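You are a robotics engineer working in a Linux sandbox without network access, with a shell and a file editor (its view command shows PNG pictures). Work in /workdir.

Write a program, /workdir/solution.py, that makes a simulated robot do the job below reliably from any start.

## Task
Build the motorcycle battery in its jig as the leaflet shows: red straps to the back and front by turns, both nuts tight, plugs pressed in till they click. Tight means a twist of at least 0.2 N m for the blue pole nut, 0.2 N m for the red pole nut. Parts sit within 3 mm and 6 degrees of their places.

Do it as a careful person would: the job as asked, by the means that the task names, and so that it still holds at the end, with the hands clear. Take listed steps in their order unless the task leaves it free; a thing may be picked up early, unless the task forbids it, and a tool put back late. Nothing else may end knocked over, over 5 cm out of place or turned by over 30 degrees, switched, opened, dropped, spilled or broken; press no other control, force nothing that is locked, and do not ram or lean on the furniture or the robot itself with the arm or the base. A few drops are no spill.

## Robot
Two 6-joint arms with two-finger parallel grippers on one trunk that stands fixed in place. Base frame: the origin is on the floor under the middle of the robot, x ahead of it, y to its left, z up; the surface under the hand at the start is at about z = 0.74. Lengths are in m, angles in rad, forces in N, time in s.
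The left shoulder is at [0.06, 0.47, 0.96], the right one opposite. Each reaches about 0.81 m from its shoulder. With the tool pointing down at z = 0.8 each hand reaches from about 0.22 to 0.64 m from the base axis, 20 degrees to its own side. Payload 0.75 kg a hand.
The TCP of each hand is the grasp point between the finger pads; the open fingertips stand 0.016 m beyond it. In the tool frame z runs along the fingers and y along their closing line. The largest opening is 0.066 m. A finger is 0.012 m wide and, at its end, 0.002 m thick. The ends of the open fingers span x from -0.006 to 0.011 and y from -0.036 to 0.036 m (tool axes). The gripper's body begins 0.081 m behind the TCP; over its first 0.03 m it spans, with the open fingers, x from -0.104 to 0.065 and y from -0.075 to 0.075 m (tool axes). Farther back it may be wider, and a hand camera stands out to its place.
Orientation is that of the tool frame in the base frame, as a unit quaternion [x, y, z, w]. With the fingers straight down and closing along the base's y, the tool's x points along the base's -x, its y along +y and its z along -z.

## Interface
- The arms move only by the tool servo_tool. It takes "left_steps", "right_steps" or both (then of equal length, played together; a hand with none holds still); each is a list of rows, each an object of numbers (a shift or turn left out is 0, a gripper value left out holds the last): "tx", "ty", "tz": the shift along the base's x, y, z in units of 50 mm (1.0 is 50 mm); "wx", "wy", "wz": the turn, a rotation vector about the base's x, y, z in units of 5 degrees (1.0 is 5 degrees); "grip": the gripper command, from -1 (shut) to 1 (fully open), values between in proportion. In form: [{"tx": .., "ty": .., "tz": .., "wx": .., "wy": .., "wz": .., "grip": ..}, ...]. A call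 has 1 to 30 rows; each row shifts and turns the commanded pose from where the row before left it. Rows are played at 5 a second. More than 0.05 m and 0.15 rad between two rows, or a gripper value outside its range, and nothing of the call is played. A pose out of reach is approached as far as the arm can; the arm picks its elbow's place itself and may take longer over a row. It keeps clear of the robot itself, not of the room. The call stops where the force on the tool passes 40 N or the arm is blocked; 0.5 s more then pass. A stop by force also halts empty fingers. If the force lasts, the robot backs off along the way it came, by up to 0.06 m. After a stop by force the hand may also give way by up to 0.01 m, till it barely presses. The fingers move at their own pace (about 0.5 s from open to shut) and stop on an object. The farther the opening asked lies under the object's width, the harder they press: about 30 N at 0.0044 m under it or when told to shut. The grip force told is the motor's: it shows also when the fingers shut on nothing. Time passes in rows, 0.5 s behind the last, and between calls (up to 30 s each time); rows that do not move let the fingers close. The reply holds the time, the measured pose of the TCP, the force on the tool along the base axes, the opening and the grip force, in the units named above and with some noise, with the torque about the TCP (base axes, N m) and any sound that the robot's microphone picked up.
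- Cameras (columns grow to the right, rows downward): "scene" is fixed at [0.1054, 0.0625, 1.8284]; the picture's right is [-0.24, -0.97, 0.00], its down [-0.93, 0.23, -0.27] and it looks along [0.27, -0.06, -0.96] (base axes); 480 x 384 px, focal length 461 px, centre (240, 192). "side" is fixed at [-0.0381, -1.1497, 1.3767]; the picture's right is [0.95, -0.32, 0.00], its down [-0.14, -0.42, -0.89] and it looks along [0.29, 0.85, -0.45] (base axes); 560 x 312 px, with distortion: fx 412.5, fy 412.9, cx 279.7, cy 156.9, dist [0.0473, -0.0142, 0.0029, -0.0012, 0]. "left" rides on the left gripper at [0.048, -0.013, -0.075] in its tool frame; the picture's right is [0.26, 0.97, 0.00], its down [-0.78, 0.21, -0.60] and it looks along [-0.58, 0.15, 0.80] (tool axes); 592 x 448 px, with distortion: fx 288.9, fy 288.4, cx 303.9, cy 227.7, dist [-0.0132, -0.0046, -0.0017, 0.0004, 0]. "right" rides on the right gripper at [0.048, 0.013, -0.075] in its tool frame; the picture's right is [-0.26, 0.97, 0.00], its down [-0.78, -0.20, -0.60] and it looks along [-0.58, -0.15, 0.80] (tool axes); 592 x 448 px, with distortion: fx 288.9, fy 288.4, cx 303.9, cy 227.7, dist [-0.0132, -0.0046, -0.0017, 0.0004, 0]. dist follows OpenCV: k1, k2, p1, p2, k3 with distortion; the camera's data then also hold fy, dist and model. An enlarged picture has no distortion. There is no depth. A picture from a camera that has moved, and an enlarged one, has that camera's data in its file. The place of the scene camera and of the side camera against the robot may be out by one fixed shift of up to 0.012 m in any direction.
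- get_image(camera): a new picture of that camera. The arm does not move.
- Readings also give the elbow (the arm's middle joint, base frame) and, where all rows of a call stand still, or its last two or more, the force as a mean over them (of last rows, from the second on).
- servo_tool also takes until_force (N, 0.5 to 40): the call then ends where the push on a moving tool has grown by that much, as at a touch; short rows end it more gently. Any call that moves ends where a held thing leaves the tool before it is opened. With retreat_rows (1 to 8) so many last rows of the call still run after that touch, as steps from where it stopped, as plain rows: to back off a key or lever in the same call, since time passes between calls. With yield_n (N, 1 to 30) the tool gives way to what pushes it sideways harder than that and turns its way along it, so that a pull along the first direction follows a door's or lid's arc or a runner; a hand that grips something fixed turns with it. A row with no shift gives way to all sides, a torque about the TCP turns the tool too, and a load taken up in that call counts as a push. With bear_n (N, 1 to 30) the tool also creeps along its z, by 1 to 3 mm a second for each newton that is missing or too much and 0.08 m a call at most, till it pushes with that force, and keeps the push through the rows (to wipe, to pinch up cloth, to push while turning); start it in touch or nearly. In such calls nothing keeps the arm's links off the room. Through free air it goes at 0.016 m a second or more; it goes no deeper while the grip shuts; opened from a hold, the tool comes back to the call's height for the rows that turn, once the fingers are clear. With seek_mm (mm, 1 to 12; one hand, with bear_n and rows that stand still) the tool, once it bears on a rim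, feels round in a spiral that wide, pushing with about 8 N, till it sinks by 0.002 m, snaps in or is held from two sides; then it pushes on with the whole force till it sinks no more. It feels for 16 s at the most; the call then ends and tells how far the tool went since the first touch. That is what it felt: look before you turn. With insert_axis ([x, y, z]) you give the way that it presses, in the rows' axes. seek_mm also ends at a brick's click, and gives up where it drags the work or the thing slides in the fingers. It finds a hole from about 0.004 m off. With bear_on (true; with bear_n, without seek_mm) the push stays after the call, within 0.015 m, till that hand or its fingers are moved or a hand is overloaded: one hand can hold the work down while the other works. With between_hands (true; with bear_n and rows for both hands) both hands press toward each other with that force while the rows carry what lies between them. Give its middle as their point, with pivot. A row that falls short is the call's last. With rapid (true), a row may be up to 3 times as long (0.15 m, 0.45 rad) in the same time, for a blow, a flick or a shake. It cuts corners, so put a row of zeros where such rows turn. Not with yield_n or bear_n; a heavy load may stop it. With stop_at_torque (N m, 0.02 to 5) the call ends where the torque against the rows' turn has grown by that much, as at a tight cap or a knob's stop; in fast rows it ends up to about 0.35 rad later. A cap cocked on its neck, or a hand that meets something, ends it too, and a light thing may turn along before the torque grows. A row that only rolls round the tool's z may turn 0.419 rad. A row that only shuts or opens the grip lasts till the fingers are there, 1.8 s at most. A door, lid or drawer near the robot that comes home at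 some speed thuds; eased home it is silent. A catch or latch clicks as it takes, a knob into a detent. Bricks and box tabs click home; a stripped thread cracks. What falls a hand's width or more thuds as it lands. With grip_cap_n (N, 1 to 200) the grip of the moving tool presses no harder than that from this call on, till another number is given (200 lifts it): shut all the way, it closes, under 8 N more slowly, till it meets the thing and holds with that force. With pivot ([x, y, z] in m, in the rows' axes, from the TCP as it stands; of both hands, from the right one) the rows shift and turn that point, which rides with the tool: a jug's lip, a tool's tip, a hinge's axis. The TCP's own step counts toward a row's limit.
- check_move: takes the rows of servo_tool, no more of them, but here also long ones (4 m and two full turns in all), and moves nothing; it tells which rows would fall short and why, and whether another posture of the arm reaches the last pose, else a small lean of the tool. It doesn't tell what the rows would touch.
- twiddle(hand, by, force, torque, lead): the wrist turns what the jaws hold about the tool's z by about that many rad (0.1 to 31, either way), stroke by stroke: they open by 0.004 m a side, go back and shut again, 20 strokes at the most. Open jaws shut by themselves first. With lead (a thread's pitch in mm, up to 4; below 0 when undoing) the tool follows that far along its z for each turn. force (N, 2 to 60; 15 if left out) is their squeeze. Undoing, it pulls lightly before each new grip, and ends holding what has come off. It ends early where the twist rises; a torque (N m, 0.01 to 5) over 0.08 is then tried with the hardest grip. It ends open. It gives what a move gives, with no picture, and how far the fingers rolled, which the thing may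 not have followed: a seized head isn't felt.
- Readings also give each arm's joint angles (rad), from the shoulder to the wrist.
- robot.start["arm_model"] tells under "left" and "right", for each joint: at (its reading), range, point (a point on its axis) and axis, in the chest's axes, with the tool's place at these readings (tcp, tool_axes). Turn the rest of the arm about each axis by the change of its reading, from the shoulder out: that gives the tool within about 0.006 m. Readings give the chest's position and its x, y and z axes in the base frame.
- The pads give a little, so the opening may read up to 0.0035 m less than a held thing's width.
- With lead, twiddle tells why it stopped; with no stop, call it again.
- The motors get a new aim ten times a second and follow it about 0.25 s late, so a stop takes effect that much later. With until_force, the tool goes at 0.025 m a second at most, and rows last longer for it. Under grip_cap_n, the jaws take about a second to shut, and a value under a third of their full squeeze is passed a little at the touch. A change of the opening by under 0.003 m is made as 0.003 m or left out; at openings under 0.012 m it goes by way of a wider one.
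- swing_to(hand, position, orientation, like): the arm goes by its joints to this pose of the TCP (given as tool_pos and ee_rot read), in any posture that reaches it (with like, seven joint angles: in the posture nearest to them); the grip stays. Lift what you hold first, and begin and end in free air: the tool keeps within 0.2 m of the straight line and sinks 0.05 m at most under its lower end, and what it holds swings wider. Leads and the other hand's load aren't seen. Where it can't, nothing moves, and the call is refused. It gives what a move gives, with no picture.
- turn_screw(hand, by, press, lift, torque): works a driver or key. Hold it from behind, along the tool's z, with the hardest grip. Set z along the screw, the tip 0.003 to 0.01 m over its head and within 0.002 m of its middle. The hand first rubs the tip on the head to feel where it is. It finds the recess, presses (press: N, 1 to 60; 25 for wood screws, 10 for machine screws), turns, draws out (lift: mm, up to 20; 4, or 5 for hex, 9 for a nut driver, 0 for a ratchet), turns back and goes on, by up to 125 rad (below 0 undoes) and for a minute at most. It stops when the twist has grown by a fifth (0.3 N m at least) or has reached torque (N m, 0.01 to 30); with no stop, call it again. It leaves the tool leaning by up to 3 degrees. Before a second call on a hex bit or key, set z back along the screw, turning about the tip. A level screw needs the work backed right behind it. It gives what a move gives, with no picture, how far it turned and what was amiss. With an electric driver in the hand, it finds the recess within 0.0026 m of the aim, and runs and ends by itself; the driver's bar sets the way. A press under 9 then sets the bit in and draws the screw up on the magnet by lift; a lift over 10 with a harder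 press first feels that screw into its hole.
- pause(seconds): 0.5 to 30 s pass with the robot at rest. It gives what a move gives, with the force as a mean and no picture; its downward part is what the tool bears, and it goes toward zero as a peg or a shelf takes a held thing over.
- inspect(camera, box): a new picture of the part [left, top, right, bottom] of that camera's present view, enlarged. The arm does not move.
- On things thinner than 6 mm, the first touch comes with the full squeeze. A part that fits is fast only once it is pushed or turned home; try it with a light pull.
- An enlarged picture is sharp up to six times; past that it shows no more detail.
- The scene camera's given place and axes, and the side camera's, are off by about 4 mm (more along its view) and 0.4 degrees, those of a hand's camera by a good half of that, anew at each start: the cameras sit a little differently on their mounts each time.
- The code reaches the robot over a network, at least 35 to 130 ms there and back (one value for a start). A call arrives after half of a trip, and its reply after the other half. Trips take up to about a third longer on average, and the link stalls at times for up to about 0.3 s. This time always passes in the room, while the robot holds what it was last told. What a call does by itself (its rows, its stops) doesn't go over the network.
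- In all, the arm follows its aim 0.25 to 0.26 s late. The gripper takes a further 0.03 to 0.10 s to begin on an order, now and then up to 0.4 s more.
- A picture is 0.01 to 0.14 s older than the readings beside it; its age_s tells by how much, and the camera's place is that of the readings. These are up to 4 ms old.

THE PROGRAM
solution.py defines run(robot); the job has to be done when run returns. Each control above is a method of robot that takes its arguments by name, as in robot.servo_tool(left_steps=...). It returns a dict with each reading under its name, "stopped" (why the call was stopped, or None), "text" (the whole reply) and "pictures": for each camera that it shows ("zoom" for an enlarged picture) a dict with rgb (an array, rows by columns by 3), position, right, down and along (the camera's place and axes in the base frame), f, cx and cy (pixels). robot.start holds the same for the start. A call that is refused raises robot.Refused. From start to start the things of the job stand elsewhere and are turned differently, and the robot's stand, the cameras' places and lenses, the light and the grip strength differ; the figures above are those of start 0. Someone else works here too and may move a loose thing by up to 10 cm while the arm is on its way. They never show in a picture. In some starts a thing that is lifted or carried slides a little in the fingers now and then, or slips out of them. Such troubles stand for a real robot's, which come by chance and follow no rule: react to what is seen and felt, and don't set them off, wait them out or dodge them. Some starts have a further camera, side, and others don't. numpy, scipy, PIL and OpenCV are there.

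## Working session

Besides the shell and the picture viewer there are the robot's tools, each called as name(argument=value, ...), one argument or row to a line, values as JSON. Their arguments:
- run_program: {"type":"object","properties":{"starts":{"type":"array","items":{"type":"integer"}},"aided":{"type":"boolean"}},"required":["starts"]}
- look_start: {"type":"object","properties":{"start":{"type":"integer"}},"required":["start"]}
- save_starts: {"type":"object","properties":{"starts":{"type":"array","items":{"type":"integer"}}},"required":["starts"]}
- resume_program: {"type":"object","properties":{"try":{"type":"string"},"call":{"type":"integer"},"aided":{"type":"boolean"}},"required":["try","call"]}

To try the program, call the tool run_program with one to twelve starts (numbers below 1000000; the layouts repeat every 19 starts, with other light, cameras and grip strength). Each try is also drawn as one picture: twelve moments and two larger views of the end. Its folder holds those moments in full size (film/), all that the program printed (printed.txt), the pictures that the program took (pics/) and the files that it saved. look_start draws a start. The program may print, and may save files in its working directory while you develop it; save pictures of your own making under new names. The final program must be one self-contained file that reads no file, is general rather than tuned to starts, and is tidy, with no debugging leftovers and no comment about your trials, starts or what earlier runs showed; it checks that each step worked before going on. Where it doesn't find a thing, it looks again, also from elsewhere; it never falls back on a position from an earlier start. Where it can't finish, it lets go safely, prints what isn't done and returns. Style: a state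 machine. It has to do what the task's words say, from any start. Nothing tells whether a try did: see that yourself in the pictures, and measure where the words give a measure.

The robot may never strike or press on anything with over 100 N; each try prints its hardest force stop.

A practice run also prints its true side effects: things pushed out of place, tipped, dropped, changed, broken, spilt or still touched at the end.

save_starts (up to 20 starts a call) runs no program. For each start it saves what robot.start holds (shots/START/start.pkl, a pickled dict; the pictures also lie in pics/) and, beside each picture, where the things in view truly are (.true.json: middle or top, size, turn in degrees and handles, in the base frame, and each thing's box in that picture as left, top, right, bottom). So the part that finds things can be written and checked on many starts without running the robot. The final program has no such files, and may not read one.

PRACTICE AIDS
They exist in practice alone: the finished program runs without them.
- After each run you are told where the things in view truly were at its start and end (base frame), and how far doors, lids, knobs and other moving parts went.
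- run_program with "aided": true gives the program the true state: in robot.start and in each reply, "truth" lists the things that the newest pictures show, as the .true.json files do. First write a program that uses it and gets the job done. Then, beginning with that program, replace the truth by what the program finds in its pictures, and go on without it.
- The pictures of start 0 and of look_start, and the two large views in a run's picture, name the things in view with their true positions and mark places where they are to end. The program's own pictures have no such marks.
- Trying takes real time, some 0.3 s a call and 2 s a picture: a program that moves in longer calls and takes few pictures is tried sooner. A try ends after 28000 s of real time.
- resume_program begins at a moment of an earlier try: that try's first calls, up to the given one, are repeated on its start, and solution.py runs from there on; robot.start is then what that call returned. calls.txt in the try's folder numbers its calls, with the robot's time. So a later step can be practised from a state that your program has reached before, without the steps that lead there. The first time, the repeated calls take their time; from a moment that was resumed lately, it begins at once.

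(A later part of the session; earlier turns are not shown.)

```bash
cd /workdir; cat src/s1_geometry.py src/s2_arm.py
```

```text
import enum
import functools
import itertools
from collections import Counter, namedtuple

import cv2
import numpy as np
from numpy.lib.stride_tricks import sliding_window_view
from scipy.linalg import block_diag
from scipy.ndimage import distance_transform_edt, gaussian_filter1d, maximum_filter1d
from scipy.spatial import ConvexHull
from scipy.spatial.transform import Rotation

MM = 0.001
DEG = np.pi / 180
UP = np.array([0.0, 0.0, 1.0])
TABLE = 0.74


# ---------------------------------------------------------------- geometry

def rot_y(a):
    return np.array([[np.cos(a), 0, np.sin(a)], [0, 1, 0], [-np.sin(a), 0, np.cos(a)]])


def rot_z(a):
    return np.array([[np.cos(a), -np.sin(a), 0], [np.sin(a), np.cos(a), 0], [0, 0, 1]])


def rot(vector):
    return cv2.Rodrigues(np.array(vector, float))[0]


def rotvec(R):
    return Rotation.from_matrix(R).as_rotvec()


def unit(v):
    return v / (np.linalg.norm(v, axis=-1, keepdims=True) + 1e-12)


def skew(v):
    return np.array([[0, -v[2], v[1]], [v[2], 0, -v[0]], [-v[1], v[0], 0]])


def frame(position=(0, 0, 0), R=None):
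    T = np.eye(4)
    T[:3, 3] = position
    if R is not None:
        T[:3, :3] = R
    return T


def inverse(T):
    return frame(-T[:3, :3].T @ T[:3, 3], T[:3, :3].T)


def apply(T, points):
    return np.asarray(points) @ T[:3, :3].T + T[:3, 3]


def moved(T, shift):
    return frame(shift) @ T


def raised(T, height):
    return moved(T, height * UP)


def twist(x):
    return frame(x[:3], rot(x[3:]))


def untwist(T):
    return np.r_[T[:3, 3], rotvec(T[:3, :3])]


def adjoint(T):
    """Carries a twist from T's own axes into those of its parent."""
    R = T[:3, :3]
    return np.block([[R, skew(T[:3, 3]) @ R], [np.zeros((3, 3)), R]])


def difference(A, B):
    """Shift and turn, in world axes, that lead from frame B to frame A."""
    return np.r_[A[:3, 3] - B[:3, 3], rotvec(A[:3, :3] @ B[:3, :3].T)]


def blend(A, B, t):
    d = difference(B, A) * t
    return frame(A[:3, 3] + d[:3], rot(d[3:]) @ A[:3, :3])


def tilt_of(T):
    return np.arccos(np.clip(T[2, 2], -1, 1))


def hand_axes(yaw, lean):
    """Fingers down and closing level; a positive lean lays the hand over toward its camera."""
    return rot_z(yaw) @ rot_y(np.pi - lean)


def spread(shift, turn):
    """Covariance of a pose from its standard deviations, each a number or three."""
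    return np.diag(np.r_[np.broadcast_to(shift, 3), np.broadcast_to(turn, 3)] ** 2)


def carried(T, covariance):
    """A covariance given in T's own axes, told in those of its parent."""
    return adjoint(T) @ covariance @ adjoint(T).T


def turned_about(point, R):
    return frame(point, R) @ frame(-np.asarray(point))


class Solid:
    """The convex hull of some points."""

    def __init__(self, points):
        self.points = np.array(points, float).reshape(-1, 3)
        hull = ConvexHull(self.points)
        planes, self.triangles = hull.equations, self.points[hull.simplices]
        self.planes = planes[np.unique(np.round(planes, 5), axis=0, return_index=True)[1]]

    def distance(self, points):
        return (points @ self.planes[:, :3].T + self.planes[:, 3]).max(-1)

    def cloud(self, spacing=4 * MM):
        """Points all over its surface."""
        points = []
        for a, b, c in self.triangles:
            n = int(np.linalg.norm([a - b, b - c, c - a], axis=1).max() / spacing) + 1
            i, j = np.triu_indices(n + 1)
            points.append(a + np.outer(i / n, b - a) + np.outer(1 - j / n, c - a))
        points = np.concatenate(points)
        return points[np.unique(np.round(points / spacing), axis=0, return_index=True)[1]]

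    def hides(self, points, eye, margin=0.0):
        a = points @ self.planes[:, :3].T + self.planes[:, 3] - margin
        b = self.planes[:, :3] @ eye + self.planes[:, 3] - margin
        with np.errstate(divide='ignore', invalid='ignore'):
            t = a / (a - b)
        enter = np.where(a > 0, np.where(b > 0, 2, t), 0).max(1)
        leave = np.where((b > 0) & (a <= 0), t, 1).min(1)
        return enter < leave


def box(low, high):
    return Solid(list(itertools.product(*zip(low, high))))


def polygon(x, y, z, radius, corners=24):
    a = np.arange(corners) * 2 * np.pi / corners
    return np.c_[x + radius * np.cos(a), y + radius * np.sin(a), np.full(corners, z)]


def oblong(x, y, z):
    return np.array([(x[0], y[0], z), (x[1], y[0], z), (x[1], y[1], z), (x[0], y[1], z)])


def column(x, y, radius, bottom, top):
    return Solid([polygon(x, y, z, radius, 12) for z in (bottom, top)])


# ---------------------------------------------------------------- one arm

UPPER_ARM, ELBOW_ANGLE, FOREARM, HAND = 0.30585, 0.19595, 0.3, 0.1997
MAX_OPENING = 0.066
FRICTION = np.array([3.2, 12.0, 6.5, 2.6, 3.0, 2.4]) * 1e-3     # rad by which each joint trails
DROOP = np.array([0, 2.6, 2.0, 10.0, 8.0, 0]) * 1e-3            # rad by which it sinks for each N m

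# What the readings leave out: joint offsets, sag, stand, link lengths and camera mount.
OFFSET, SAG, STAND, LENGTH, MOUNT = np.s_[0:6], np.s_[6:12], np.s_[12:15], np.s_[15:17], np.s_[17:23]
ERROR_SIZES = np.r_[[0.04] * 6, 1e-6, 0.002, 0.003, 0.01, 0.012, 1e-6, [0.012] * 3, [0.002] * 2,
                    0.003, 0.003, 0.004, [0.005] * 3]


class Lost(Exception):
    """The part is no longer between the fingers."""


class Blocked(Exception):
    """The hand did not get where it was sent."""


class Arm:
    """Kinematics, calibration and motion of one arm. Poses are true poses, not read ones."""

    def __init__(self, robot, name):
        self.robot, self.name = robot, name
        self.side = -1 if name == 'left' else 1
        start = robot.start
        self.shoulder = np.add(start['chest position'], start['arm_model'][name]['point'][1])
        self.errors = np.zeros(len(ERROR_SIZES))
        self.doubt = np.diag(ERROR_SIZES ** 2)
        self.sightings = []
        self.lag = np.zeros(6)
        self.clicked = False
        self.read(start)
        self.mount = inverse(self.chain(self.q)[0]) @ told_pose(start['pictures'][name])
        self.lens = self.mount

    def chain(self, q, stretch=(0, 0)):
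        """The tool's pose, and a point on and the axis of each joint."""
        waist = rot_z(self.side * q[0])
        elbow = self.shoulder + waist @ rot_y(q[1] + ELBOW_ANGLE)[:, 2] * (UPPER_ARM + stretch[0])
        forearm = waist @ rot_y(q[1] + q[2])
        wrist = elbow + forearm[:, 2] * (FOREARM + stretch[1])
        fork = forearm @ rot_z(self.side * q[3])
        R = fork @ rot_y(q[4]) @ rot_z(self.side * q[5])
        points = np.array([self.shoulder, self.shoulder, elbow, wrist, wrist, wrist])
        axes = np.array([self.side * UP, waist[:, 1], waist[:, 1],
                         self.side * forearm[:, 2], fork[:, 1], self.side * R[:, 2]])
        return frame(wrist + R[:, 2] * HAND, R), points, axes

    def jacobian(self, q, point):
        _, points, axes = self.chain(q)
        return np.c_[np.cross(axes, point - points), axes].T

    def weight_torques(self, q):
        tool, points, axes = self.chain(q)
        centres = np.array([0.3 * points[1] + 0.7 * points[2], 0.4 * points[2] + 0.6 * points[3],
                            apply(tool, (-0.012, 0, -0.12))])
        borne = np.array([[8, 7, 7.4]] * 2 + [[0, 7, 7.4]] + [[0, 0, 7.4]] * 3)
        levers = borne @ centres - borne.sum(1)[:, None] * points
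        return levers[:, 0] * axes[:, 1] - levers[:, 1] * axes[:, 0]

    def solve(self, tool):
        """The joint angles of the ideal arm for a pose; one too far is approached."""
        wrist = tool[:3, 3] - tool[:3, 2] * HAND - self.shoulder
        d = min(np.linalg.norm(wrist), UPPER_ARM + FOREARM - 0.003)
        heading = np.arctan2(wrist[1], wrist[0])
        fall = np.arctan2(np.hypot(*wrist[:2]), wrist[2])
        upper = fall - np.arccos((UPPER_ARM ** 2 + d * d - FOREARM ** 2) / (2 * UPPER_ARM * d))
        lower = fall + np.arccos((FOREARM ** 2 + d * d - UPPER_ARM ** 2) / (2 * FOREARM * d))
        M = (rot_z(heading) @ rot_y(lower)).T @ tool[:3, :3]
        return np.array([self.side * heading, upper - ELBOW_ANGLE, lower - upper + ELBOW_ANGLE,
                         self.side * np.arctan2(M[1, 2], M[0, 2]), np.arccos(np.clip(M[2, 2], -1, 1)),
                         self.side * np.arctan2(M[2, 1], -M[2, 0])])

    def bend(self, q):
        return self.errors[OFFSET] + self.errors[SAG] * self.weight_torques(q)

    def camera(self, q=None):
        q = self.q if q is None else q
        flange = self.chain(q + self.bend(q), self.errors[LENGTH])[0]
        return moved(flange, self.errors[STAND]) @ twist(self.errors[MOUNT]) @ self.mount

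    def tool(self, q=None):
        return self.camera(q) @ inverse(self.lens)

    def flange(self, tool):
        return moved(tool @ self.lens @ inverse(twist(self.errors[MOUNT]) @ self.mount), -self.errors[STAND])

    def joints_for(self, tool):
        """The joint readings at which the tool truly has this pose."""
        flange = self.flange(tool)
        q = self.solve(flange)
        q = self.solve(moved(flange, self.chain(q)[0][:3, 3] - self.chain(q, self.errors[LENGTH])[0][:3, 3]))
        return q - self.bend(q - self.errors[OFFSET])

    def stretch(self, tool):
        """How far the wrist is from the shoulder."""
        flange = self.flange(tool)
        return np.linalg.norm(flange[:3, 3] - flange[:3, 2] * HAND - self.shoulder) - self.errors[LENGTH].sum()

    def strain(self, tool):
        """0 for an easy pose, 1 or more for one at the arm's limits."""
        stretch = self.stretch(tool)
        if not 0.2 < stretch < 0.6:
            return 9.0
        q = self.joints_for(tool)
        return max(0, (stretch - 0.55) / 0.048, (q[1] - 1.08) / 0.115, (q[2] - 2.6) / 0.3, (abs(q[3]) - 1.3) / 0.6,
                   (0.55 - q[4]) / 0.3, (q[4] - 2.0) / 0.13, (abs(q[5]) - 2.6) / 0.35)

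    # Calibration

    def sensitivity(self, q):
        """How the camera shifts and turns, in world axes, with each of the errors."""
        flange, points, axes = self.chain(q + self.bend(q))
        eye = apply(flange, self.mount[:3, 3])
        joints = self.jacobian(q + self.bend(q), eye)
        shifts = np.c_[np.eye(3), unit(points[2] - points[1]), unit(points[3] - points[2])]
        return np.c_[joints, joints * self.weight_torques(q), np.r_[shifts, 0 * shifts],
                     adjoint(moved(flange, -eye))]

    def calibrate(self):
        """Fits the errors to the sightings: joint readings, the camera's pose seen there, its covariance."""
        for _ in range(3):
            information = np.diag(ERROR_SIZES ** -2.0)
            pull = -information @ self.errors
            for q, camera, covariance in self.sightings:
                miss = difference(camera, self.camera(q))
                weight = np.linalg.inv(covariance + spread(0.4 * MM, 0.1 * DEG))
                if len(self.sightings) > 4:
                    weight = weight / (1 + miss @ weight @ miss / 30)
                J = self.sensitivity(q)
                information += J.T @ weight @ J
                pull += J.T @ weight @ miss
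            self.errors += np.linalg.solve(information, pull)
        self.doubt = np.linalg.inv(information)

    def camera_covariance(self):
        J = self.sensitivity(self.q)
        return J @ self.doubt @ J.T + spread(0.5 * MM, 0.15 * DEG)

    # Motion

    def read(self, reply):
        """Takes the joint angles that agree best with the readings of the joints and of the tool."""
        self.reply = reply
        q = np.delete(np.array(reply[self.name + '_joint angles'], float), 2)
        tool = frame(reply[self.name + '_tool_pos'], Rotation.from_quat(reply[self.name + '_ee_rot']).as_matrix())
        trust = np.repeat([1 / 0.13, 1 / 0.9], 3)
        A = np.r_[self.jacobian(q, tool[:3, 3]) * trust[:, None], np.eye(6) / 0.6]
        self.q = q + np.linalg.lstsq(A, np.r_[difference(tool, self.chain(q)[0]) * trust, np.zeros(6)], rcond=None)[0]
        self.opening = reply[self.name + '_opening']
        self.force = np.array(reply[self.name + '_contact_force'])
        self.torque = np.array(reply[self.name + '_torque'])

    def command(self, q, lag):
        return self.chain(q + lag - DROOP * self.weight_torques(q))[0]

    def rows_between(self, A, B):
        step = difference(B, A)
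        count = int(max(np.linalg.norm(step[:3]) / 0.048, np.linalg.norm(step[3:]) / 0.145)) + 1
        values = np.r_[step[:3] / 0.05, step[3:] / (5 * DEG)] / count
        return [dict(zip(('tx', 'ty', 'tz', 'wx', 'wy', 'wz'), map(float, values))) for _ in range(count)]

    def servo(self, rows, **options):
        """Tells whether all rows were played."""
        self.read(self.robot.servo_tool(**{self.name + '_steps': rows}, **options))
        text = self.reply['text']
        self.clicked |= any(sound in text.partition('heard')[2] for sound in ('snap', 'click'))
        if not self.reply['stopped'] and 'out of reach' not in text:
            return True
        self.lag = np.zeros(6)
        if 'left the tool' in text:
            raise Lost
        return False

    def play(self, path, touching=False, **options):
        """Passes through joint readings, a row each, leading every joint by what it trails."""
        q, lag, way = self.q.copy(), self.lag.copy(), np.zeros(6)
        last = self.command(q, lag)
        rows = []
        for target in path:
            moving = np.abs(target - q) > 0.0008
            way = np.where(moving, np.sign(target - q), way)
            lag = np.where(way != 0, way * FRICTION, np.clip(lag, -FRICTION, FRICTION))
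            q = np.where(moving, target, q)
            aim = self.command(q, lag)
            rows += self.rows_between(last, aim)
            last = aim
        for k in range(0, len(rows), 30):
            if not self.servo(rows[k:k + 30], **options):
                return False
        self.lag = lag + q - self.q
        if not touching:
            self.lag = np.clip(self.lag, -FRICTION, FRICTION)
        return True

    def line(self, goal, step=0.03, start=None):
        """Joint readings along the straight way to a pose."""
        start = self.tool() if start is None else start
        d = difference(goal, start)
        count = int(max(np.linalg.norm(d[:3]) / step, np.linalg.norm(d[3:]) / (4 * step))) + 1
        return [self.joints_for(blend(start, goal, k / count)) for k in range(1, count + 1)]

    def sweep(self, goal, low=np.zeros(3), **options):
        """A long way by the joints, on which a point of the tool does not sink below the straight line."""
        q0, q1 = self.q, self.joints_for(goal)
        A, B = self.chain(q0)[0], self.chain(q1)[0]
        turns = np.abs(q1 - q0)
        count = int(max(np.linalg.norm(B[:3, 3] - A[:3, 3]) / 0.036, turns[3:].sum() / 0.2, turns.max() / 0.13)) + 2
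        path = []
        for t in np.arange(1, count + 1) / count:
            q = (1 - t) * q0 + t * q1
            tool = self.chain(q)[0]
            dip = ((1 - t) * apply(A, low) + t * apply(B, low) - apply(tool, low))[2]
            path.append(np.r_[self.solve(raised(tool, dip))[:3], q[3:]] if dip > 0.002 else q)
        return self.play(path + path[-1:] * 2, **options)

    def go(self, goal, step=0.03, rest=1, **options):
        path = self.line(goal, step)
        return self.play(path + path[-1:] * rest, **options)

    def grip(self, opening, **options):
        """Moves the fingers alone."""
        row = {'grip': float(np.clip(2 * opening / MAX_OPENING - 1, -1, 1))}
        before = self.q
        self.servo([row], **options)
        self.lag += before - self.q

    def align(self, goal, allowed, point=np.zeros(3), tries=6):
        """Corrects the pose till a point of the tool is within the allowed shifts and turns of its place."""
        for attempt in range(tries + 1):
            now = self.tool() @ frame(point)
            miss = difference(goal @ frame(point), now) / allowed
            if np.hypot(*miss[:2]) < 1 and np.abs(miss).max() < 1:
                return True
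            if attempt < tries:
                A = np.r_[self.jacobian(self.q, now[:3, 3]) / allowed[:, None], np.diag(0.15 / 0.003 * FRICTION / 0.004)]
                self.play([self.q + np.linalg.lstsq(A, np.r_[miss, np.zeros(6)], rcond=None)[0]] * 2)
        return False
```

```bash
cd /workdir; cat src/s3_vision.py
```

```text
# ---------------------------------------------------------------- matching shapes to pictures

ANY, BRIGHT, DARK, RED, BLUE, YELLOW, GREEN, NOT_GREEN, NOT_BLUE = range(9)

PAD = 80

# score: the share of a shape's edges that is found; evidence also grows with their number.
Fit = namedtuple('Fit', 'pose score evidence information')


def channels(rgb):
    """What is higher inside an edge of each kind than outside it."""
    r, g, b = rgb[..., 0], rgb[..., 1], rgb[..., 2]
    total = r + g + b + 0.2
    light = 0.35 * np.log(total)
    green = (2 * g - r - b) / total
    blue = (b - r) / total
    return np.stack([light, light, -light, (r - np.maximum(g, b)) / total, blue,
                     1.3 * (0.65 * r + 0.35 * g - b) / total, green, -green, -blue], -1)


class Shape:
    """Points on the edges of a thing, and the solids with which it hides them.

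    A row holds a point, the edge's direction, the way into the thing, the kind of edge and
    two face normals: the edge shows where just one of those faces is turned to the eye.
    A round thing has a spin: how far it may have to be turned about its axis to fit.
    """

    def __init__(self, *placed):
        self.rows = np.zeros((0, 16))
        self.solids = []
        self.spin = None
        for shape, pose in placed:
            rows = shape.rows.copy()
            rows[:, :3] = apply(pose, rows[:, :3])
            for k in (3, 6, 10, 13):
                rows[:, k:k + 3] = rows[:, k:k + 3] @ pose[:3, :3].T
            self.rows = np.r_[self.rows, rows]
            self.solids += [(solid, back @ inverse(pose)) for solid, back in shape.solids]

    def add(self, solid):
        self.solids.append((solid, np.eye(4)))

    def line(self, a, b, inward, kind, count, faces=(UP, -UP)):
        a, b = np.array(a, float), np.array(b, float)
        t = (np.arange(count)[:, None] + 1) / (count + 1)
        rest = np.r_[unit(b - a), inward, kind, faces[0], faces[1]]
        self.rows = np.r_[self.rows, np.c_[a + (b - a) * t, np.tile(rest, (count, 1))]]

    def rectangle(self, x, y, z, kind, counts):
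        for k in (0, 1):
            self.line((x[0], y[k], z), (x[1], y[k], z), (0, 1 - 2 * k, 0), kind, counts[0])
            self.line((x[k], y[0], z), (x[k], y[1], z), (1 - 2 * k, 0, 0), kind, counts[1])

    def circle(self, centre, radius, kind, count=20, axes=np.eye(3)):
        for d in polygon(0, 0, 0, 1, count) @ axes.T:
            along = np.cross(axes[:, 2], d) * MM
            self.line(centre + radius * d - along, centre + radius * d + along, -d, kind, 1)

    def outline(self, layers, kind, around=1, upward=3):
        """The silhouette of a convex body given as polygons, one above the other."""
        layers = np.array(layers)
        ahead = np.roll(layers, -1, 1)
        sides = unit(np.cross(ahead[:-1] - layers[:-1], layers[1:] - layers[:-1]))
        ends = np.broadcast_to(UP, sides[:1].shape)
        faces = np.r_[-ends, sides, ends]
        around = np.broadcast_to(around, layers.shape[1])
        upward = np.broadcast_to(upward, len(sides))
        for i, j in np.ndindex(layers.shape[:2]):
            pair = faces[i, j], faces[i + 1, j]
            self.line(layers[i, j], ahead[i, j], -pair[0] - pair[1], kind, around[j], pair)
            if i < len(sides):
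                pair = sides[i, j - 1], sides[i, j]
                self.line(layers[i, j], layers[i + 1, j], -pair[0] - pair[1], kind, upward[i], pair)

    def body(self, layers, kind, around=1, upward=3):
        self.outline(layers, kind, around, upward)
        self.add(Solid(layers))

    def cloud(self):
        return np.concatenate([apply(inverse(back), solid.cloud()) for solid, back in self.solids])

    def hides(self, points, eye, margin):
        hidden = np.zeros(len(points), bool)
        for solid, back in self.solids:
            hidden |= solid.hides(apply(back, points), apply(back, eye), margin)
        return hidden


class View:
    """One picture, freed of distortion, with its camera's pose in the world."""

    def __init__(self, picture, camera=None):
        self.focal = np.array([picture['f'], picture.get('fy', picture['f'])])
        self.centre = np.array([picture['cx'], picture['cy']]) - 0.5
        rgb = picture['rgb']
        if 'dist' in picture:
            matrix = np.r_[np.c_[np.diag(self.focal), self.centre], [[0, 0, 1]]]
            rgb = cv2.undistort(rgb, matrix, np.array(picture['dist'], float))
        self.image = rgb.astype(np.float32) / 255
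        self.size = np.array(rgb.shape[1::-1])
        self.camera = told_pose(picture) if camera is None else camera
        self.blockers = []
        self.known_slopes = {}

    def pixels(self, points):
        X = apply(inverse(self.camera), points)
        return X[..., :2] / np.maximum(X[..., 2:], 1e-4) * self.focal + self.centre

    def scale(self, point):
        """Pixels to the metre at a point."""
        return self.focal[0] / np.linalg.norm(point - self.camera[:3, 3])

    def on_level(self, pixels, z):
        """Where the rays through these pixels meet the level z."""
        flat = (np.asarray(pixels) - self.centre) / self.focal
        rays = np.concatenate([flat, np.ones_like(flat[..., :1])], -1) @ self.camera[:3, :3].T
        return self.camera[:3, 3] + rays * (z - self.camera[2, 3]) / rays[..., 2:]

    def sees(self, points, border=4):
        u = self.pixels(points)
        seen = ((u > border) & (u < self.size - 1 - border)).all(-1)
        for shape, pose, margin in self.blockers:
            back = inverse(pose)
            seen[seen] = ~shape.hides(apply(back, points[seen]), apply(back, self.camera[:3, 3]), margin)
        return seen

    def showing(self, shape, pose):
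        """Which of the shape's edge points can be seen."""
        eye = apply(inverse(pose), self.camera[:3, 3])
        rows = shape.rows
        toward = unit(eye - rows[:, :3])
        shown = (toward * rows[:, 10:13]).sum(1) * (toward * rows[:, 13:16]).sum(1) < 0
        shown[shown] = self.sees(apply(pose, rows[shown, :3]))
        shown[shown] = ~shape.hides((rows[:, :3] + 0.7 * MM * toward)[shown], eye, -0.2 * MM)
        return shown

    def normals(self, rows, pose):
        u, along, inside = (self.pixels(apply(pose, rows[:, :3] + 1e-4 * d))
                            for d in (0, rows[:, 3:6], rows[:, 6:9]))
        across = unit(along - u)[:, ::-1] * (-1, 1)
        return u, across * np.where((across * (inside - u)).sum(1) < 0, -1, 1)[:, None]

    def match(self, u, across, kinds, reach):
        """For each point the distance to the likeliest edge across it, and that edge's weight."""
        steps = np.arange(-np.ceil(reach) - 4, np.ceil(reach) + 5)
        profile = 0
        for aside in (-1.5, 0, 1.5):
            at = (u + aside * across[:, ::-1] * (-1, 1))[:, None] + across[:, None] * steps[:, None]
            profile += cv2.remap(self.image, np.float32(at), None, cv2.INTER_LINEAR,
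                                 borderMode=cv2.BORDER_REPLICATE) / 3
        slopes = gaussian_filter1d(channels(profile), 0.9, axis=1, order=1, mode='nearest')
        slopes[..., ANY] = np.sqrt(slopes[..., ANY] ** 2 + 0.5 * (slopes[..., [RED, BLUE, GREEN]] ** 2).sum(-1))
        each = np.arange(len(u))
        g = slopes[each, :, kinds]
        peaks = (g >= np.roll(g, 1, 1)) & (g > np.roll(g, -1, 1)) & (g > 0.004) & (np.abs(steps) <= reach + 1)
        merit = peaks * np.sqrt(np.clip(g, 0, 0.06)) * np.exp(-(steps / reach) ** 2)
        best = np.clip(merit.argmax(1), 1, len(steps) - 2)
        a, b, c = (g[each, best + k] for k in (-1, 0, 1))
        distance = steps[best] + np.clip(0.5 * (a - c) / np.minimum(a - 2 * b + c, -1e-9), -1, 1)
        return distance, peaks[each, best] * np.clip(b / 0.02, 0, 1)

    def jacobian(self, rows, pose, across):
        """Pixels across each edge for a twist of the thing in its own axes."""
        T = inverse(self.camera) @ pose
        X = apply(T, rows[:, :3])
        scaled = across * self.focal / X[:, 2:]
        g = np.c_[scaled, -(scaled * X[:, :2]).sum(1) / X[:, 2]] @ T[:3, :3]
        return np.c_[g, np.cross(rows[:, :3], g)]

    def fit(self, shape, expected, covariance, pose):
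        """Pulls the shape onto the picture's edges, beginning at a pose."""
        blur = float(np.clip(self.scale(pose[:3, 3]) / 4000, 1, 2))
        prior = np.linalg.inv(covariance + 1e-12 * np.eye(6))
        if shape.spin is not None:
            prior = block_diag(np.linalg.inv(covariance[:5, :5]), (shape.spin + 1e-4) ** -2)
        for turn, reach in enumerate(blur * np.array([8, 6, 4, 3, 2, 2])):
            if turn in (0, 2):
                rows = shape.rows[self.showing(shape, pose)]
            if len(rows) < 10:
                return Fit(expected, 0.0, -np.inf, np.zeros((6, 6)))
            u, across = self.normals(rows, pose)
            distance, weight = self.match(u, across, rows[:, 9].astype(int), reach)
            J = self.jacobian(rows, pose, across)
            pull = prior @ untwist(inverse(expected) @ pose)
            step = np.zeros(6)
            for width in (reach, reach / 2, max(0.6 * blur, reach / 4)):
                w = 0.3 * weight / (1 + ((distance - J @ step) / width) ** 2) ** 2 / blur ** 2
                information = J.T @ (J * w[:, None])
                step = np.linalg.solve(information + prior, J.T @ (w * distance) - pull)
            pose = pose @ twist(step)
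        hits = weight * np.exp(-((distance - J @ step) / blur) ** 2)
        if shape.spin is not None:
            pose = pose @ frame(R=rot_z(-untwist(inverse(expected) @ pose)[5]))
        return Fit(pose, hits.mean(), (hits - 0.3).sum(), information)

    def slopes(self, cell):
        """The slopes of each channel, down and to the right, in the picture made so many times smaller."""
        if cell not in self.known_slopes:
            small = channels(cv2.GaussianBlur(self.image, (0, 0), max(1.0, 0.7 * cell))[::cell, ::cell])
            self.known_slopes[cell] = [np.pad(g.transpose(2, 0, 1), ((0, 0), (PAD, PAD), (PAD, PAD)))
                                       for g in np.gradient(small, axis=(0, 1))]
        return self.known_slopes[cell]

    def guesses(self, shape, pose, reach, rolls, scales):
        """The merits and poses at which the shape, shifted in the picture by up to reach pixels, meets most edges."""
        rows = shape.rows[self.showing(shape, pose)]
        count = len(rows)
        if count < 10:
            return []
        rows = rows[::count // 300 + 1]
        kinds = rows[:, 9].astype(int)
        u, across = self.normals(rows, pose)
        cell = max(1, round(reach / 16))
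        m = int(reach / cell) + 1
        down, right = (sliding_window_view(g, (2 * m + 1,) * 2, (1, 2)) for g in self.slopes(cell))
        middle = u.mean(0)
        X = apply(inverse(self.camera) @ pose, rows[:, :3].mean(0))
        found = []
        for roll, scale in itertools.product(rolls, scales):
            R = rot_z(roll)[:2, :2]
            x, y = np.round(((u - middle) @ R.T * scale + middle) / cell).astype(int).T + PAD - m
            nx, ny = np.float32(R @ across.T)[..., None, None]
            slope = nx * right[kinds, y, x] + ny * down[kinds, y, x]
            slope[kinds == ANY] = np.abs(slope[kinds == ANY])
            merit = (np.clip(slope, -0.01, 0.03).mean(0) - 0.004) * np.sqrt(count)
            peaks = np.argwhere(merit == cv2.dilate(merit, np.ones((5, 5))))
            for y, x in sorted(peaks, key=lambda peak: -merit[tuple(peak)])[:3]:
                ray = unit(np.r_[X[:2] / X[2] + cell * np.array([x - m, y - m]) / self.focal, 1])
                change = frame(R=rot(np.cross(unit(X), ray))) @ frame(X * (1 / scale - 1), rot(unit(X) * roll))
                found.append((merit[y, x], self.camera @ change @ inverse(self.camera) @ pose))
        return found

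    def search(self, shape, poses, covariance, reach, rolls=(0,), scales=(1,), count=3):
        """The best fit within reach, in metres, of any of some poses."""
        guesses = [(merit, pose, start) for pose in poses for merit, start in
                   self.guesses(shape, pose, reach * self.scale(apply(pose, shape.rows[:, :3].mean(0))), rolls, scales)]
        starts = [guess[1:] for guess in sorted(guesses, key=lambda guess: -guess[0])[:count]]
        return max((self.fit(shape, pose, covariance, start @ frame(R=rot_z(spin)))
                    for pose, start in starts + [(poses[0], poses[0])] for spin in {0, shape.spin or 0}),
                   key=lambda fit: fit.evidence)

    def patches(self, colour, size):
        """The middles of patches of a colour that are about so many pixels across, the clearest first."""
        r, g, b = np.moveaxis(self.image, -1, 0)
        tint = {RED: r - np.maximum(g, b) - np.maximum(g - b, 0), GREEN: g - np.maximum(r, b),
                BLUE: b - np.maximum(r, g), YELLOW: np.minimum(r, g) - b - np.abs(r - g) / 2}[colour] / (r + g + b + 0.2)
        near = cv2.GaussianBlur(tint, (0, 0), size / 4)
        merit = np.minimum(near, near - cv2.GaussianBlur(tint, (0, 0), size))
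        peaks = np.argwhere((merit == cv2.dilate(merit, np.ones((int(size) | 1,) * 2))) & (merit > 0.02))
        return [peak[::-1] for peak in sorted(peaks, key=lambda peak: -merit[tuple(peak)])]


def told_pose(picture):
    u, _, v = np.linalg.svd(np.c_[picture['right'], picture['down'], picture['along']])
    return frame(picture['position'], u @ v)
```

```bash
cd /workdir; cat src/s4_models.py
```

```text
# ---------------------------------------------------------------- what things look like

FINGERTIP = np.array([3.3, 0, 15.6]) * MM       # middle of the fingers' ends, in the tool's axes

# The case stands on the table with its front toward -x and the minus end toward +y.
CASE_X, CASE_Y, RIM, CASE_FLOOR = 36.75 * MM, 70.25 * MM, 107.5 * MM, 10.5 * MM
JIG_X, JIG_Y, JIG_TOP = 59.5 * MM, 99.5 * MM, 6 * MM
CELL_Y = (2.5 - np.arange(6)) * 23 * MM


@functools.lru_cache(32)
def finger_solids(opening):
    sections = ((15.6, -1.6, 8.3, 0, 1.6), (-32, -19, 20, 4, 24), (-50, -27, 27, 5, 26), (-80, -18, 18, 8, 26))
    return [Solid([(x * MM, side * (opening / 2 + y * MM), z * MM)
                   for z, x0, x1, y0, y1 in sections for x in (x0, x1) for y in (y0, y1)])
            for side in (-1, 1)]


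def hand_shape(opening):
    """The outline of the fingertips as the hand's own camera sees it."""
    shape = Shape()
    for side in (-1, 1):
        back, front, outer, back_up, outer_up = (
            (x * MM, side * (opening / 2 + y * MM), z * MM) for x, y, z in
            ((-1.6, 0, 15.6), (8.3, 0, 15.6), (8.3, 1.6, 15.6), (-11.6, 2.7, -13), (11.3, 9.9, -1.1)))
        shape.line(back, front, (0, side, -1), DARK, 10)
        shape.line(back, back_up, (0, side, 0), DARK, 16)
        shape.line(outer, outer_up, (-1, 0, 0), DARK, 12)
    return shape


def hand_shadow(opening):
    shape = Shape()
    for solid in finger_solids(opening):
        shape.add(solid)
    return shape


def case_shape():
    shape = Shape()
    shape.rectangle((-CASE_X, CASE_X), (-CASE_Y, CASE_Y), RIM, BRIGHT, (24, 46))
    for y in CELL_Y:
        shape.rectangle((-34.25 * MM, 34.25 * MM), (y - 10.25 * MM, y + 10.25 * MM), RIM, DARK, (14, 4))
    for x, y in itertools.product((-CASE_X, CASE_X), (-CASE_Y, CASE_Y)):
        shape.line((x, y, 0.032), (x, y, RIM), (-x, -y, 0), ANY, 20)
    shape.rectangle((-JIG_X, JIG_X), (-JIG_Y, JIG_Y), JIG_TOP, BRIGHT, (30, 50))
    for y, kind in ((53.5 * MM, BLUE), (-53.5 * MM, RED)):
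        shape.circle(np.array([-CASE_X, y, 80.3 * MM]), 9.5 * MM, kind, 16, rot_y(np.pi / 2))
    shape.add(box((-CASE_X, -CASE_Y, 0), (CASE_X, CASE_Y, RIM)))
    shape.add(box((-JIG_X, -JIG_Y, 0), (JIG_X, JIG_Y, JIG_TOP)))
    for end in (-1, 1):
        shape.add(box((-0.024, end * CASE_Y, 0), (0.024, end * (CASE_Y + 0.013), 0.026)))
        for y in (-0.043, 0.043):
            shape.add(box((end * CASE_X, y - 0.011, 0), (end * (CASE_X + 0.013), y + 0.011, 0.026)))
    return shape


# Every part has its origin in the middle of its foot. A group has its red strap toward +x.
STRAP_X, POST_TOP = 19 * MM, 141 * MM


def post_shape():
    """The brass end of a post, with the origin in its top."""
    shape = Shape()
    shape.body([polygon(0, 0, z * MM, r * MM, 20) for z, r in ((-13, 4), (-1.5, 4), (0, 3.1))], YELLOW, 1, (10, 1))
    shape.circle(np.zeros(3), 3.1 * MM, ANY, 12)
    return shape


def group_shape(post):
    """Post is +1 for one on the red strap, -1 for one on the grey strap, 0 for none."""
    shape = Shape((post_shape(), frame((post * STRAP_X, 0, POST_TOP)))) if post else Shape()
    shape.body([oblong((-32.8, 32.8), (-6.7, 6.7), z) * MM for z in (0, 90)], BLUE, (14, 0, 14, 0), 18)
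    for y in ((-9, -7.3), (7.3, 9)):
        shape.body([oblong((-31, 31), y, z) * MM for z in (0, 87)], NOT_BLUE, (16, 0, 16, 0), 18)
    for side, lug in ((1, 5), (-1, 9)):
        layers = [oblong((side * 19 - 5.7 + c, side * 19 + 5.7 - c), (c - 7.7, 7.7 - c), z) * MM
                  for z, c in ((96.6, 0), (107, 0), (108, 1))]
        shape.outline(layers, RED if side > 0 else ANY, 5, (4, 0))
        shape.add(Solid(layers))
        shape.add(box(np.array([side * 19 - 5, -lug, 86]) * MM, np.array([side * 19 + 5, lug, 97]) * MM))
    if post:
        shape.circle(np.array([post * STRAP_X, 0, 110 * MM]), 7.5 * MM, BRIGHT)
        shape.add(column(post * STRAP_X, 0, 7.5 * MM, 108 * MM, 110 * MM))
        shape.add(column(post * STRAP_X, 0, 4 * MM, 110 * MM, 128 * MM))
    return shape


COVER_TOP, RIDGE_TOP, RIDGE_X = 24 * MM, 36 * MM, 21 * MM


def cover_shape():
    """It lies as on the case: the ridge toward +x, the minus end toward +y."""
    shape = Shape()
    shape.body([oblong((-40.5, 40.5), (-74, 74), z) * MM for z in (0, 24)], DARK, (14, 24, 14, 24), 4)
    shape.rectangle((8 * MM, 34 * MM), (-74 * MM, 74 * MM), RIDGE_TOP, ANY, (4, 24))
    shape.add(box((8 * MM, -74 * MM, COVER_TOP), (34 * MM, 74 * MM, RIDGE_TOP)))
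    for y in CELL_Y:
        shape.circle(np.array([RIDGE_X, y, RIDGE_TOP]), 5.2 * MM, DARK, 14)
    for end, kind in ((1, BLUE), (-1, RED)):
        shape.circle(np.array([-STRAP_X, end * CELL_Y[0], COVER_TOP]), 5.15 * MM, DARK, 14)
        shape.circle(np.array([-STRAP_X, end * 34.4 * MM, COVER_TOP]), 9 * MM, kind)
    return shape


def ring_shape(radius, bore, height, kind):
    shape = Shape()
    shape.body([polygon(0, 0, z * MM, radius * MM, 32) for z in (0, height)], kind, 1, 4)
    for z in (0, height):
        shape.circle(z * MM * UP, radius * MM, ANY, 24)
        shape.circle(z * MM * UP, bore * MM, DARK, 24)
    return shape


def nut_shape(kind):
    """A twelve-sided head on a round collar."""
    shape = Shape()
    head = [polygon(0, 0, z * MM, 12.5 * MM, 12) @ rot_z(15 * DEG) for z in (4, 15)]
    shape.body(head, kind, 3, 4)
    shape.body([polygon(0, 0, z * MM, 8 * MM) for z in (0, 6)], ANY, 1, 3)
    for a, b in zip(head[1], np.roll(head[1], -1, 0)):
        shape.line(a, b, -(a + b) * (1, 1, 0), ANY, 3)
    shape.circle(np.zeros(3), 8 * MM, ANY, 24)
    for z in (0, 15):
        shape.circle(z * MM * UP, 4.2 * MM, DARK, 24)
    return shape


def plug_shape():
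    shape = Shape()
    shape.body([polygon(0, 0, z * MM, r * MM, 32) for z, r in ((11, 8.8), (23.2, 8.8), (24, 8))], YELLOW, 1, (6, 0))
    shape.body([polygon(0, 0, z * MM, r * MM, 16) for z, r in ((0, 3.3), (3, 4.8), (14, 4.8))], YELLOW, 1, (2, 6))
    shape.circle(24 * MM * UP, 8 * MM, ANY, 16)
    return shape


def leaflet_shape():
    """The origin is in the middle of its lower edge."""
    corners = np.array([(0, -210, 2), (0, 210, 2), (156, 210, 270), (156, -210, 270)]) * MM
    face = unit(np.array([-270, 0, 156]))
    shape = Shape()
    for a, b in zip(corners, np.roll(corners, -1, 0)):
        shape.line(a, b, corners.mean(0) - (a + b) / 2, BRIGHT, 40, (face, -face))
    shape.add(Solid([corners, corners * (1, 1, 0) + (0.002, 0, 0)]))
    return shape


CASE, LEAFLET, POST = case_shape(), leaflet_shape(), post_shape()

# What a part is supplied in: its foot's height there, and about that foot the holder and what hides the part.
Holder = namedtuple('Holder', 'height solid screen')
RACK = Holder(6 * MM, box((-0.04, -0.024, -0.006), (0.04, 0.024, 0.026)), box((-0.04, -0.011, -0.006), (0.04, 0.011, 0.07)))
TRAY = Holder(7 * MM, box((-0.02, -0.02, -0.007), (0.02, 0.02, 0.0105)), box((-0.02, -0.02, -0.007), (0.02, 0.02, 0.01)))


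class Grip:
    """Where the fingertips take a part and how wide it is there; sizes are in mm and angles in degrees.

    turns and slides: the ways in which a hand may hold it; squeeze: the force in N; pad: where, across
    the fingertip, it is held; swings: whether the part swings upright when it is held lightly there.
    """

    def __init__(self, point, width, turns=range(0, 360, 15), slides=(0,), squeeze=200, pad=3.3, swings=False):
        self.point, self.width, self.squeeze, self.swings = np.array(point) * MM, width * MM, squeeze, swings
        self.holds = np.array(list(itertools.product(turns, slides))) * (DEG, MM)
        self.pad = np.r_[pad * MM, FINGERTIP[1:]]

    def grasp(self, turn, slide, lean):
        """The tool's pose in the part's axes. A leaning finger puts its lower corner to the point."""
        R = hand_axes(turn, lean)
        point = self.point + (0, slide, 5 * MM * abs(np.sin(lean))) + 4.5 * MM * R[:, 2] * (1, 1, 0)
        return frame(point - R @ self.pad, R)


BY_STRAPS = Grip((0, 0, 94.5), 49.6, (90, -90), swings=True)
BY_PLATES = Grip((0, 0, 66), 18, (0, 180))


class Kind:
    """A sort of part; sizes are in mm and angles in degrees.

    mark: the colour and place of a patch by which it is first noticed; sides: how it may lie, as
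    turns from upright; spin: see Shape.
    """

    def __init__(self, name, shape, grip, mark, sides=((0, 90, 0),), holder=None, spin=0):
        self.name, self.shape, self.grip, self.round = name, shape, grip, spin is not None
        self.colour, self.mark = mark[0], np.array(mark[1:]) * MM
        self.sure = 0.64 if self.round else 0.46        # the score from which a fit is trusted
        self.cloud = shape.cloud()
        self.middle = (self.cloud.min(0) + self.cloud.max(0)) / 2
        self.rests = [np.eye(4)]
        for side in sides:
            pose = frame(R=rot(np.array(side) * DEG)) @ frame(-self.middle)
            self.rests.append(raised(pose, -apply(pose, self.cloud)[:, 2].min()))
        self.holder, self.supplied = holder, Shape((shape, np.eye(4)))
        if holder:
            self.supplied.add(holder.screen)
        shape.spin = self.supplied.spin = spin * DEG if self.round else None

    def grip_at(self, pose):
        """A group that lies on its narrow side cannot be taken by its straps."""
        return BY_PLATES if self.grip is BY_STRAPS and abs(pose[2, 0]) > 0.7 else self.grip


MINUS, PLAIN, PLUS = (
    Kind(name, group_shape(post), BY_STRAPS, (RED, 19, 0, 104), ((90, 0, 0), (-90, 0, 0), (0, 90, 0), (0, -90, 0)), RACK, None)
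    for name, post in (('minus end group', -1), ('plate group', 0), ('plus end group', 1)))
COVER = Kind('cover', cover_shape(), Grip((21, 0, 26.5), 26, (90, -90), (0, 23, -23, 46, -46)),
             (RED, -19, -34.4, 24), (), spin=None)
SEAL = Kind('seal', ring_shape(10.5, 4.5, 8, GREEN), Grip((0, 0, 2), 21, squeeze=9), (GREEN, 0, 0, 4))
BUSH = Kind('bush', ring_shape(8.5, 4.4, 9, YELLOW), Grip((0, 0, 2.5), 17), (YELLOW, 0, 0, 4.5))
BLUE_NUT, RED_NUT = (
    Kind(name, nut_shape(colour), Grip((0, 0, 5), 24.2, pad=1), (colour, 0, 0, 10), ((0, 90, 0), (0, 180, 0)), spin=15)
    for name, colour in (('blue nut', BLUE), ('red nut', RED)))
PLUG = Kind('plug', plug_shape(), Grip((0, 0, 14.5), 17.6), (YELLOW, 0, 0, 17), ((0, 90, 0), (0, 180, 0)), TRAY)
GROUPS, NUTS = (MINUS, PLAIN, PLUS), (BLUE_NUT, RED_NUT)
KINDS = GROUPS + NUTS + (COVER, SEAL, BUSH, PLUG)


# ---------------------------------------------------------------- the leaflet's steps

COVER_SEAT = frame((0, 0, 101 * MM))
POST_END = CASE_FLOOR + POST_TOP
PITCH = 1.25 * MM
TIGHT = 0.33            # N m at the wrist, with a margin over what the leaflet asks

# seat: the part's place in the case's axes; entry: its height over the seat when it first meets
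# what guides it; depth: how far it must sink from there to be in; catch: how far off it still goes in.
Step = namedtuple('Step', 'name kind seat entry depth catch')


def leaflet_steps(far_end):
    """The plugs go in from the far end of their row on, so that the hand never passes over one."""
    steps = [Step(f'{kind.name} in cell {cell + 1}', kind, frame((0, CELL_Y[cell], CASE_FLOOR), rot_z(cell % 2 * np.pi)),
                  RIM - CASE_FLOOR, 6 * MM, 2 * MM)
             for kind, cell in ((MINUS, 0), (PLAIN, 2), (PLAIN, 4), (PLAIN, 1), (PLAIN, 3), (PLUS, 5))]
    steps.append(Step('cover', COVER, COVER_SEAT, 29 * MM, 6 * MM, 2 * MM))
    for kinds, height, depth in (((SEAL, SEAL), 125, 3.5), ((BUSH, BUSH), 133, 3.5), (NUTS, 142, 4)):
        steps += [Step(f'{kind.name} on the {pole} post', kind, frame((-STRAP_X, y, height * MM)),
                       POST_END - height * MM, depth * MM, 1.5 * MM)
                  for kind, pole, y in zip(kinds, ('minus', 'plus'), CELL_Y[[0, 5]])]
    return steps + [Step(f'plug in cell {cell + 1}', PLUG, frame((RIDGE_X, CELL_Y[cell], 126 * MM)), 11 * MM, 5 * MM, 1.7 * MM)
                    for cell in np.argsort(-far_end * CELL_Y)]
```

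```bash
cd /workdir; cat src/s5_look.py
```

```text
# ---------------------------------------------------------------- looking

class SceneCamera:
    def __init__(self, robot):
        self.robot, self.name = robot, 'scene'

    def camera(self):
        return told_pose(self.robot.start['pictures']['scene'])


def look(eye, points=None):
    """A picture from a hand or the scene camera, enlarged to these points if any are given."""
    whole = View(eye.robot.start['pictures'][eye.name], eye.camera())
    if points is not None:
        u = np.clip(whole.pixels(np.reshape(points, (-1, 3))), 0, whole.size)
        half = whole.size / 2 * max(1 / 5, ((np.ptp(u, axis=0) + 24) / whole.size).max())
    if points is None or half[0] > 0.4 * whole.size[0]:
        picture = eye.robot.get_image(camera=eye.name)['pictures'][eye.name]
    else:
        middle = np.clip((u.min(0) + u.max(0)) / 2, half, whole.size - half)
        corners = [int(round(v)) for v in (*(middle - half), *(middle + half))]
        picture = eye.robot.inspect(camera=eye.name, box=corners)['pictures']['zoom']
    view = View(picture, eye.camera())
    if isinstance(eye, Arm):
        view.blockers.append((hand_shadow(eye.opening), eye.tool(), 1.2 * MM))
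    return view


def around(shape, pose, spare):
    """Points that span a shape with some room to spare."""
    points = apply(pose, shape.rows[:, :3])
    return np.concatenate([points + spare * np.array(side) for side in itertools.product((-1, 1), repeat=3)])


def seen_from(arm, pose):
    """Covariance, in a thing's own axes, of where it shows given the doubt about the camera."""
    return carried(inverse(pose) @ frame(arm.camera()[:3, 3]), arm.camera_covariance())


def resting(kind, pose, level, height, tilt, turn):
    """Covariance, in its own axes, of a part's pose from the doubts in mm and degrees along the world's."""
    return carried(frame(kind.middle, pose[:3, :3].T),
                   spread(np.array([level, level, height]) * MM, np.array([tilt, tilt, turn]) * DEG))


def refind(view, part, reach):
    """Fits a part near its pose. It is taken to lie flat unless it clearly rests on something."""
    flat, propped = (view.search(part.shape, [part.pose], resting(part.kind, part.pose, 6, height, tilt, 6), reach)
                     for height, tilt in ((1.2, 0.7), (6, 6)))
    change = difference(propped.pose, flat.pose)
    apart = abs(change[2]) > 4 * MM or np.linalg.norm(change[3:5]) > 3 * DEG
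    return propped if apart and propped.score > flat.score + 0.1 else flat


def sort_group(view, part, kinds=GROUPS):
    """Settles which of the groups a part is, by its post, and where its red strap is; tells whether it was right."""
    covariance = resting(part.kind, part.pose, 1, 1, 1, 1)

    def merit(kind, half_turns):
        pose = part.pose @ frame(R=rot_z(half_turns * np.pi))
        fit = view.fit(Part(kind, None, part.supplied).shape, pose, covariance, pose)
        return fit.evidence + 4 * (kind is part.kind and not half_turns)

    was = part.kind
    part.kind, half_turns = max(itertools.product(kinds, (0, 1)), key=lambda choice: merit(*choice))
    part.pose = part.pose @ frame(R=rot_z(half_turns * np.pi))
    return part.kind is was and not half_turns


def on_table(xs, ys, yaws):
    return [frame((x, y, TABLE), rot_z(yaw * DEG)) for x, y, yaw in itertools.product(xs, ys, yaws)]


def find_case(scene):
    level = spread((0.05, 0.05, 0.0005), (0.002, 0.002, 0.1))
    poses = on_table(np.arange(0.33, 0.7, 0.08), np.arange(-0.24, 0.33, 0.08), range(-24, 25, 8))
    rough = look(scene).search(CASE, poses, level, 0.05, count=8)
    return look(scene, around(CASE, rough.pose, 0.03)).search(CASE, [rough.pose], level, 0.03, count=6)


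def find_leaflet(eye, case):
    view = look(eye)
    view.blockers.append((CASE, case, 0))
    poses = on_table(case[0, 3] + np.arange(0.12, 0.35, 0.07), case[1, 3] + np.arange(-0.21, 0.22, 0.07), range(-27, 28, 3))
    return view.search(LEAFLET, poses, spread((0.05, 0.05, 0.002), (0.002, 0.01, 0.05)), 0.045, count=8)


def find_fingers(arm):
    """Measures how the camera sits on the hand from the fingertips in its picture; gives a score too."""
    shape, tool = hand_shape(arm.opening), arm.camera() @ inverse(arm.mount)
    view = look(arm, around(shape, tool, 2 * MM))
    view.blockers = []
    fit = view.search(shape, [tool], carried(frame(arm.mount[:3, 3]), spread(2.5 * MM, 0.25 * DEG)), 6 * MM)
    return fit.score, inverse(fit.pose) @ view.camera


def sight_case(arm, case):
    """Looks at the case and adds what that tells about the arm to its calibration."""
    if len(arm.sightings) < 2:
        view = look(arm)
        fit = view.search(CASE, [case], seen_from(arm, case), 0.07, np.arange(-9, 10, 3) * DEG, (0.93, 1, 1.07), 6)
    else:
        view = look(arm, around(CASE, case, 0))
        fit = view.search(CASE, [case], seen_from(arm, case), 0.03 if len(arm.sightings) < 5 else 0.015, count=4)
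    if fit.score > 0.4:
        camera = case @ inverse(fit.pose) @ view.camera
        covariance = carried(moved(case, -camera[:3, 3]), np.linalg.inv(fit.information + np.eye(6)))
        arm.sightings.append((arm.q, camera, covariance))
        arm.calibrate()


def lookouts(arm, case, aims, random):
    """Safe and easy poses of the tool in which its camera has one of the aims clear of the fingers."""
    sight = unit(np.array([-0.27, -0.1 * arm.side, 1]))
    for aim in aims:
        eye = np.array([random.uniform(0.18, case[0, 3] + 0.08), -arm.side * random.uniform(-0.15, 0.5),
                        random.uniform(0.97, 1.12)])
        ray, level = unit(aim - eye), rot_z(random.uniform(-1.7, 1.7))[:, 1]
        if np.linalg.norm(aim - eye) < 0.48 and ray[2] < -0.5:
            R = Rotation.align_vectors([ray, level], [sight, (0, 1, 0)], weights=(1000, 1))[0].as_matrix()
            tool = frame(eye - R @ arm.lens[:3, 3], R)
            if tool[2, 3] > 0.965 and tool[0, 3] > 0.2 and tool[2, 1] ** 2 < 0.4 and arm.strain(tool) < 0.7:
                yield tool


def calibration_poses(arm, case, random):
    """Yields, one after the other, the views of the case that tell most about the arm."""
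    aim = case[:3, 3] + 0.07 * UP
    poses = list(lookouts(arm, case, [aim] * 1700, random))
    senses = np.array([arm.sensitivity(arm.joints_for(tool)) for tool in poses])
    distances = np.array([np.linalg.norm(tool[:3, 3] - aim) for tool in poses])
    while poses:
        gain = np.linalg.slogdet(senses @ arm.doubt @ senses.transpose(0, 2, 1) + spread(0.6 * MM, 0.15 * DEG))[1]
        effort = [np.abs(difference(tool, arm.tool())[3:]).max() for tool in poses]
        best = np.argmax(gain - 0.4 * np.array(effort) - distances * (20 if len(arm.sightings) < 2 else 3))
        senses, distances = np.delete(senses, best, 0), np.delete(distances, best)
        yield poses.pop(best)


def survey_poses(arms, table, near, random):
    """Yields the arm and pose that best show what has not been seen yet, most of all near a point."""
    spots = table.case[:3, 3] + list(itertools.product(np.arange(-0.22, 0.33, 0.025), np.arange(-0.6, 0.6, 0.025), [0.01]))
    wanted = np.exp(-(np.linalg.norm((spots - near)[:, :2] / (0.25, 0.5), axis=1)) ** 2)
    choices, qualities = [], []
    for arm in arms:
        view = View(arm.robot.start['pictures'][arm.name])
        for tool in lookouts(arm, table.case, random.choice(spots, 2000), random):
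            if tool[2, 2] < -0.75:
                view.camera = tool @ arm.lens
                view.blockers = [(hand_shadow(MAX_OPENING), tool, 2 * MM), (CASE, table.case, 0.01), (LEAFLET, table.leaflet, 0)]
                steep = unit(view.camera[:3, 3] - spots)[:, 2]
                choices.append((arm, tool))
                qualities.append(view.sees(spots, 25) * np.clip((steep - 0.6) / 0.25, 0, 1))
    while True:
        best = np.argmax(np.dot(qualities, wanted))
        wanted *= 1 - 0.85 * qualities.pop(best)
        yield choices.pop(best)


def explanations(view, table, pixel, colour, level):
    """For each kind and way of lying, the part that best explains a patch of colour, and its fit."""
    for kind in (kind for kind in KINDS if kind.colour == colour and kind not in (MINUS, PLUS)):
        for rest, height in itertools.product(kind.rests, {TABLE, level if kind.round else TABLE}):
            over = apply(rest, kind.mark)[2]
            supplied = (rest is kind.rests[0] and height == TABLE and kind.holder is not None
                        and table.has_pocket(kind.holder, view.on_level(pixel, TABLE + kind.holder.height + over), kind.mark[0]))
            mark = view.on_level(pixel, height + over + (kind.holder.height if supplied else 0))
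            if not in_plain_view(view, mark):
                continue
            lever = np.linalg.norm((apply(rest, kind.cloud) - apply(rest, kind.mark))[:, :2], axis=1).max()
            yaws = [0] if kind.round and abs(rest[2, 2]) > 0.9 else np.arange(0, 2 * np.pi, min(0.26, 6 * MM / lever))
            poses = [frame(mark, rot_z(yaw) @ rest[:3, :3]) @ frame(-kind.mark) for yaw in yaws]
            part = Part(kind, None, supplied)
            fit = view.search(part.shape, poses, resting(kind, rest, 6, 1, 0.5, 6), 7 * MM)
            part.pose = fit.pose
            yield part, fit


def in_plain_view(view, point):
    return (0.15 < point[0] < 0.85 and abs(point[1]) < 0.7 and unit(view.camera[:3, 3] - point)[2] > 0.45
            and view.sees(point[None] + 3 * MM * np.r_[np.eye(3)[:2], -np.eye(3)[:2]], 8).all())


def scan(eye, table, missing, leeway):
    """Adds the missing parts that show from here to the table; the leeway admits poorer fits."""
    view = look(eye)
    fingers, relief = view.blockers, Relief(table.obstacles(), 3 * MM)
    size = 0.018 * view.focal[0] / (view.camera[2, 3] - TABLE)
    for colour in (RED, GREEN, BLUE, YELLOW):
        for pixel in view.patches(colour, size):
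            if not any(kind.colour == colour for kind in missing()):
                break
            if table.explains(view, pixel, colour):
                continue
            view.blockers = fingers + table.blockers()
            found = explanations(view, table, pixel, colour, relief.level(view, pixel))
            rivals = [part for part, fit in sorted(found, key=lambda pair: -pair[1].evidence) if fit.score > 0.3][:4]
            if not rivals:
                continue
            close = look(eye, around(rivals[0].shape, rivals[0].pose, 0.04 if rivals[0].kind is PLAIN else 0.012))
            close.blockers += table.blockers()
            part, fit = max(((part, refind(close, part, 4 * MM)) for part in rivals), key=lambda pair: pair[1].evidence)
            part.pose = fit.pose
            if part.kind is PLAIN:
                kinds = [kind for kind in GROUPS if kind in missing()]
                posts = apply(part.pose, [(x, 0, POST_TOP) for x in (-STRAP_X, STRAP_X)])
                if not kinds or len(kinds) > 1 and not close.sees(posts).all():
                    continue
                sort_group(close, part, kinds)
            if fit.score > part.kind.sure - leeway and fit.evidence > 12 and part.kind in missing():
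                table.parts.append(part)
```

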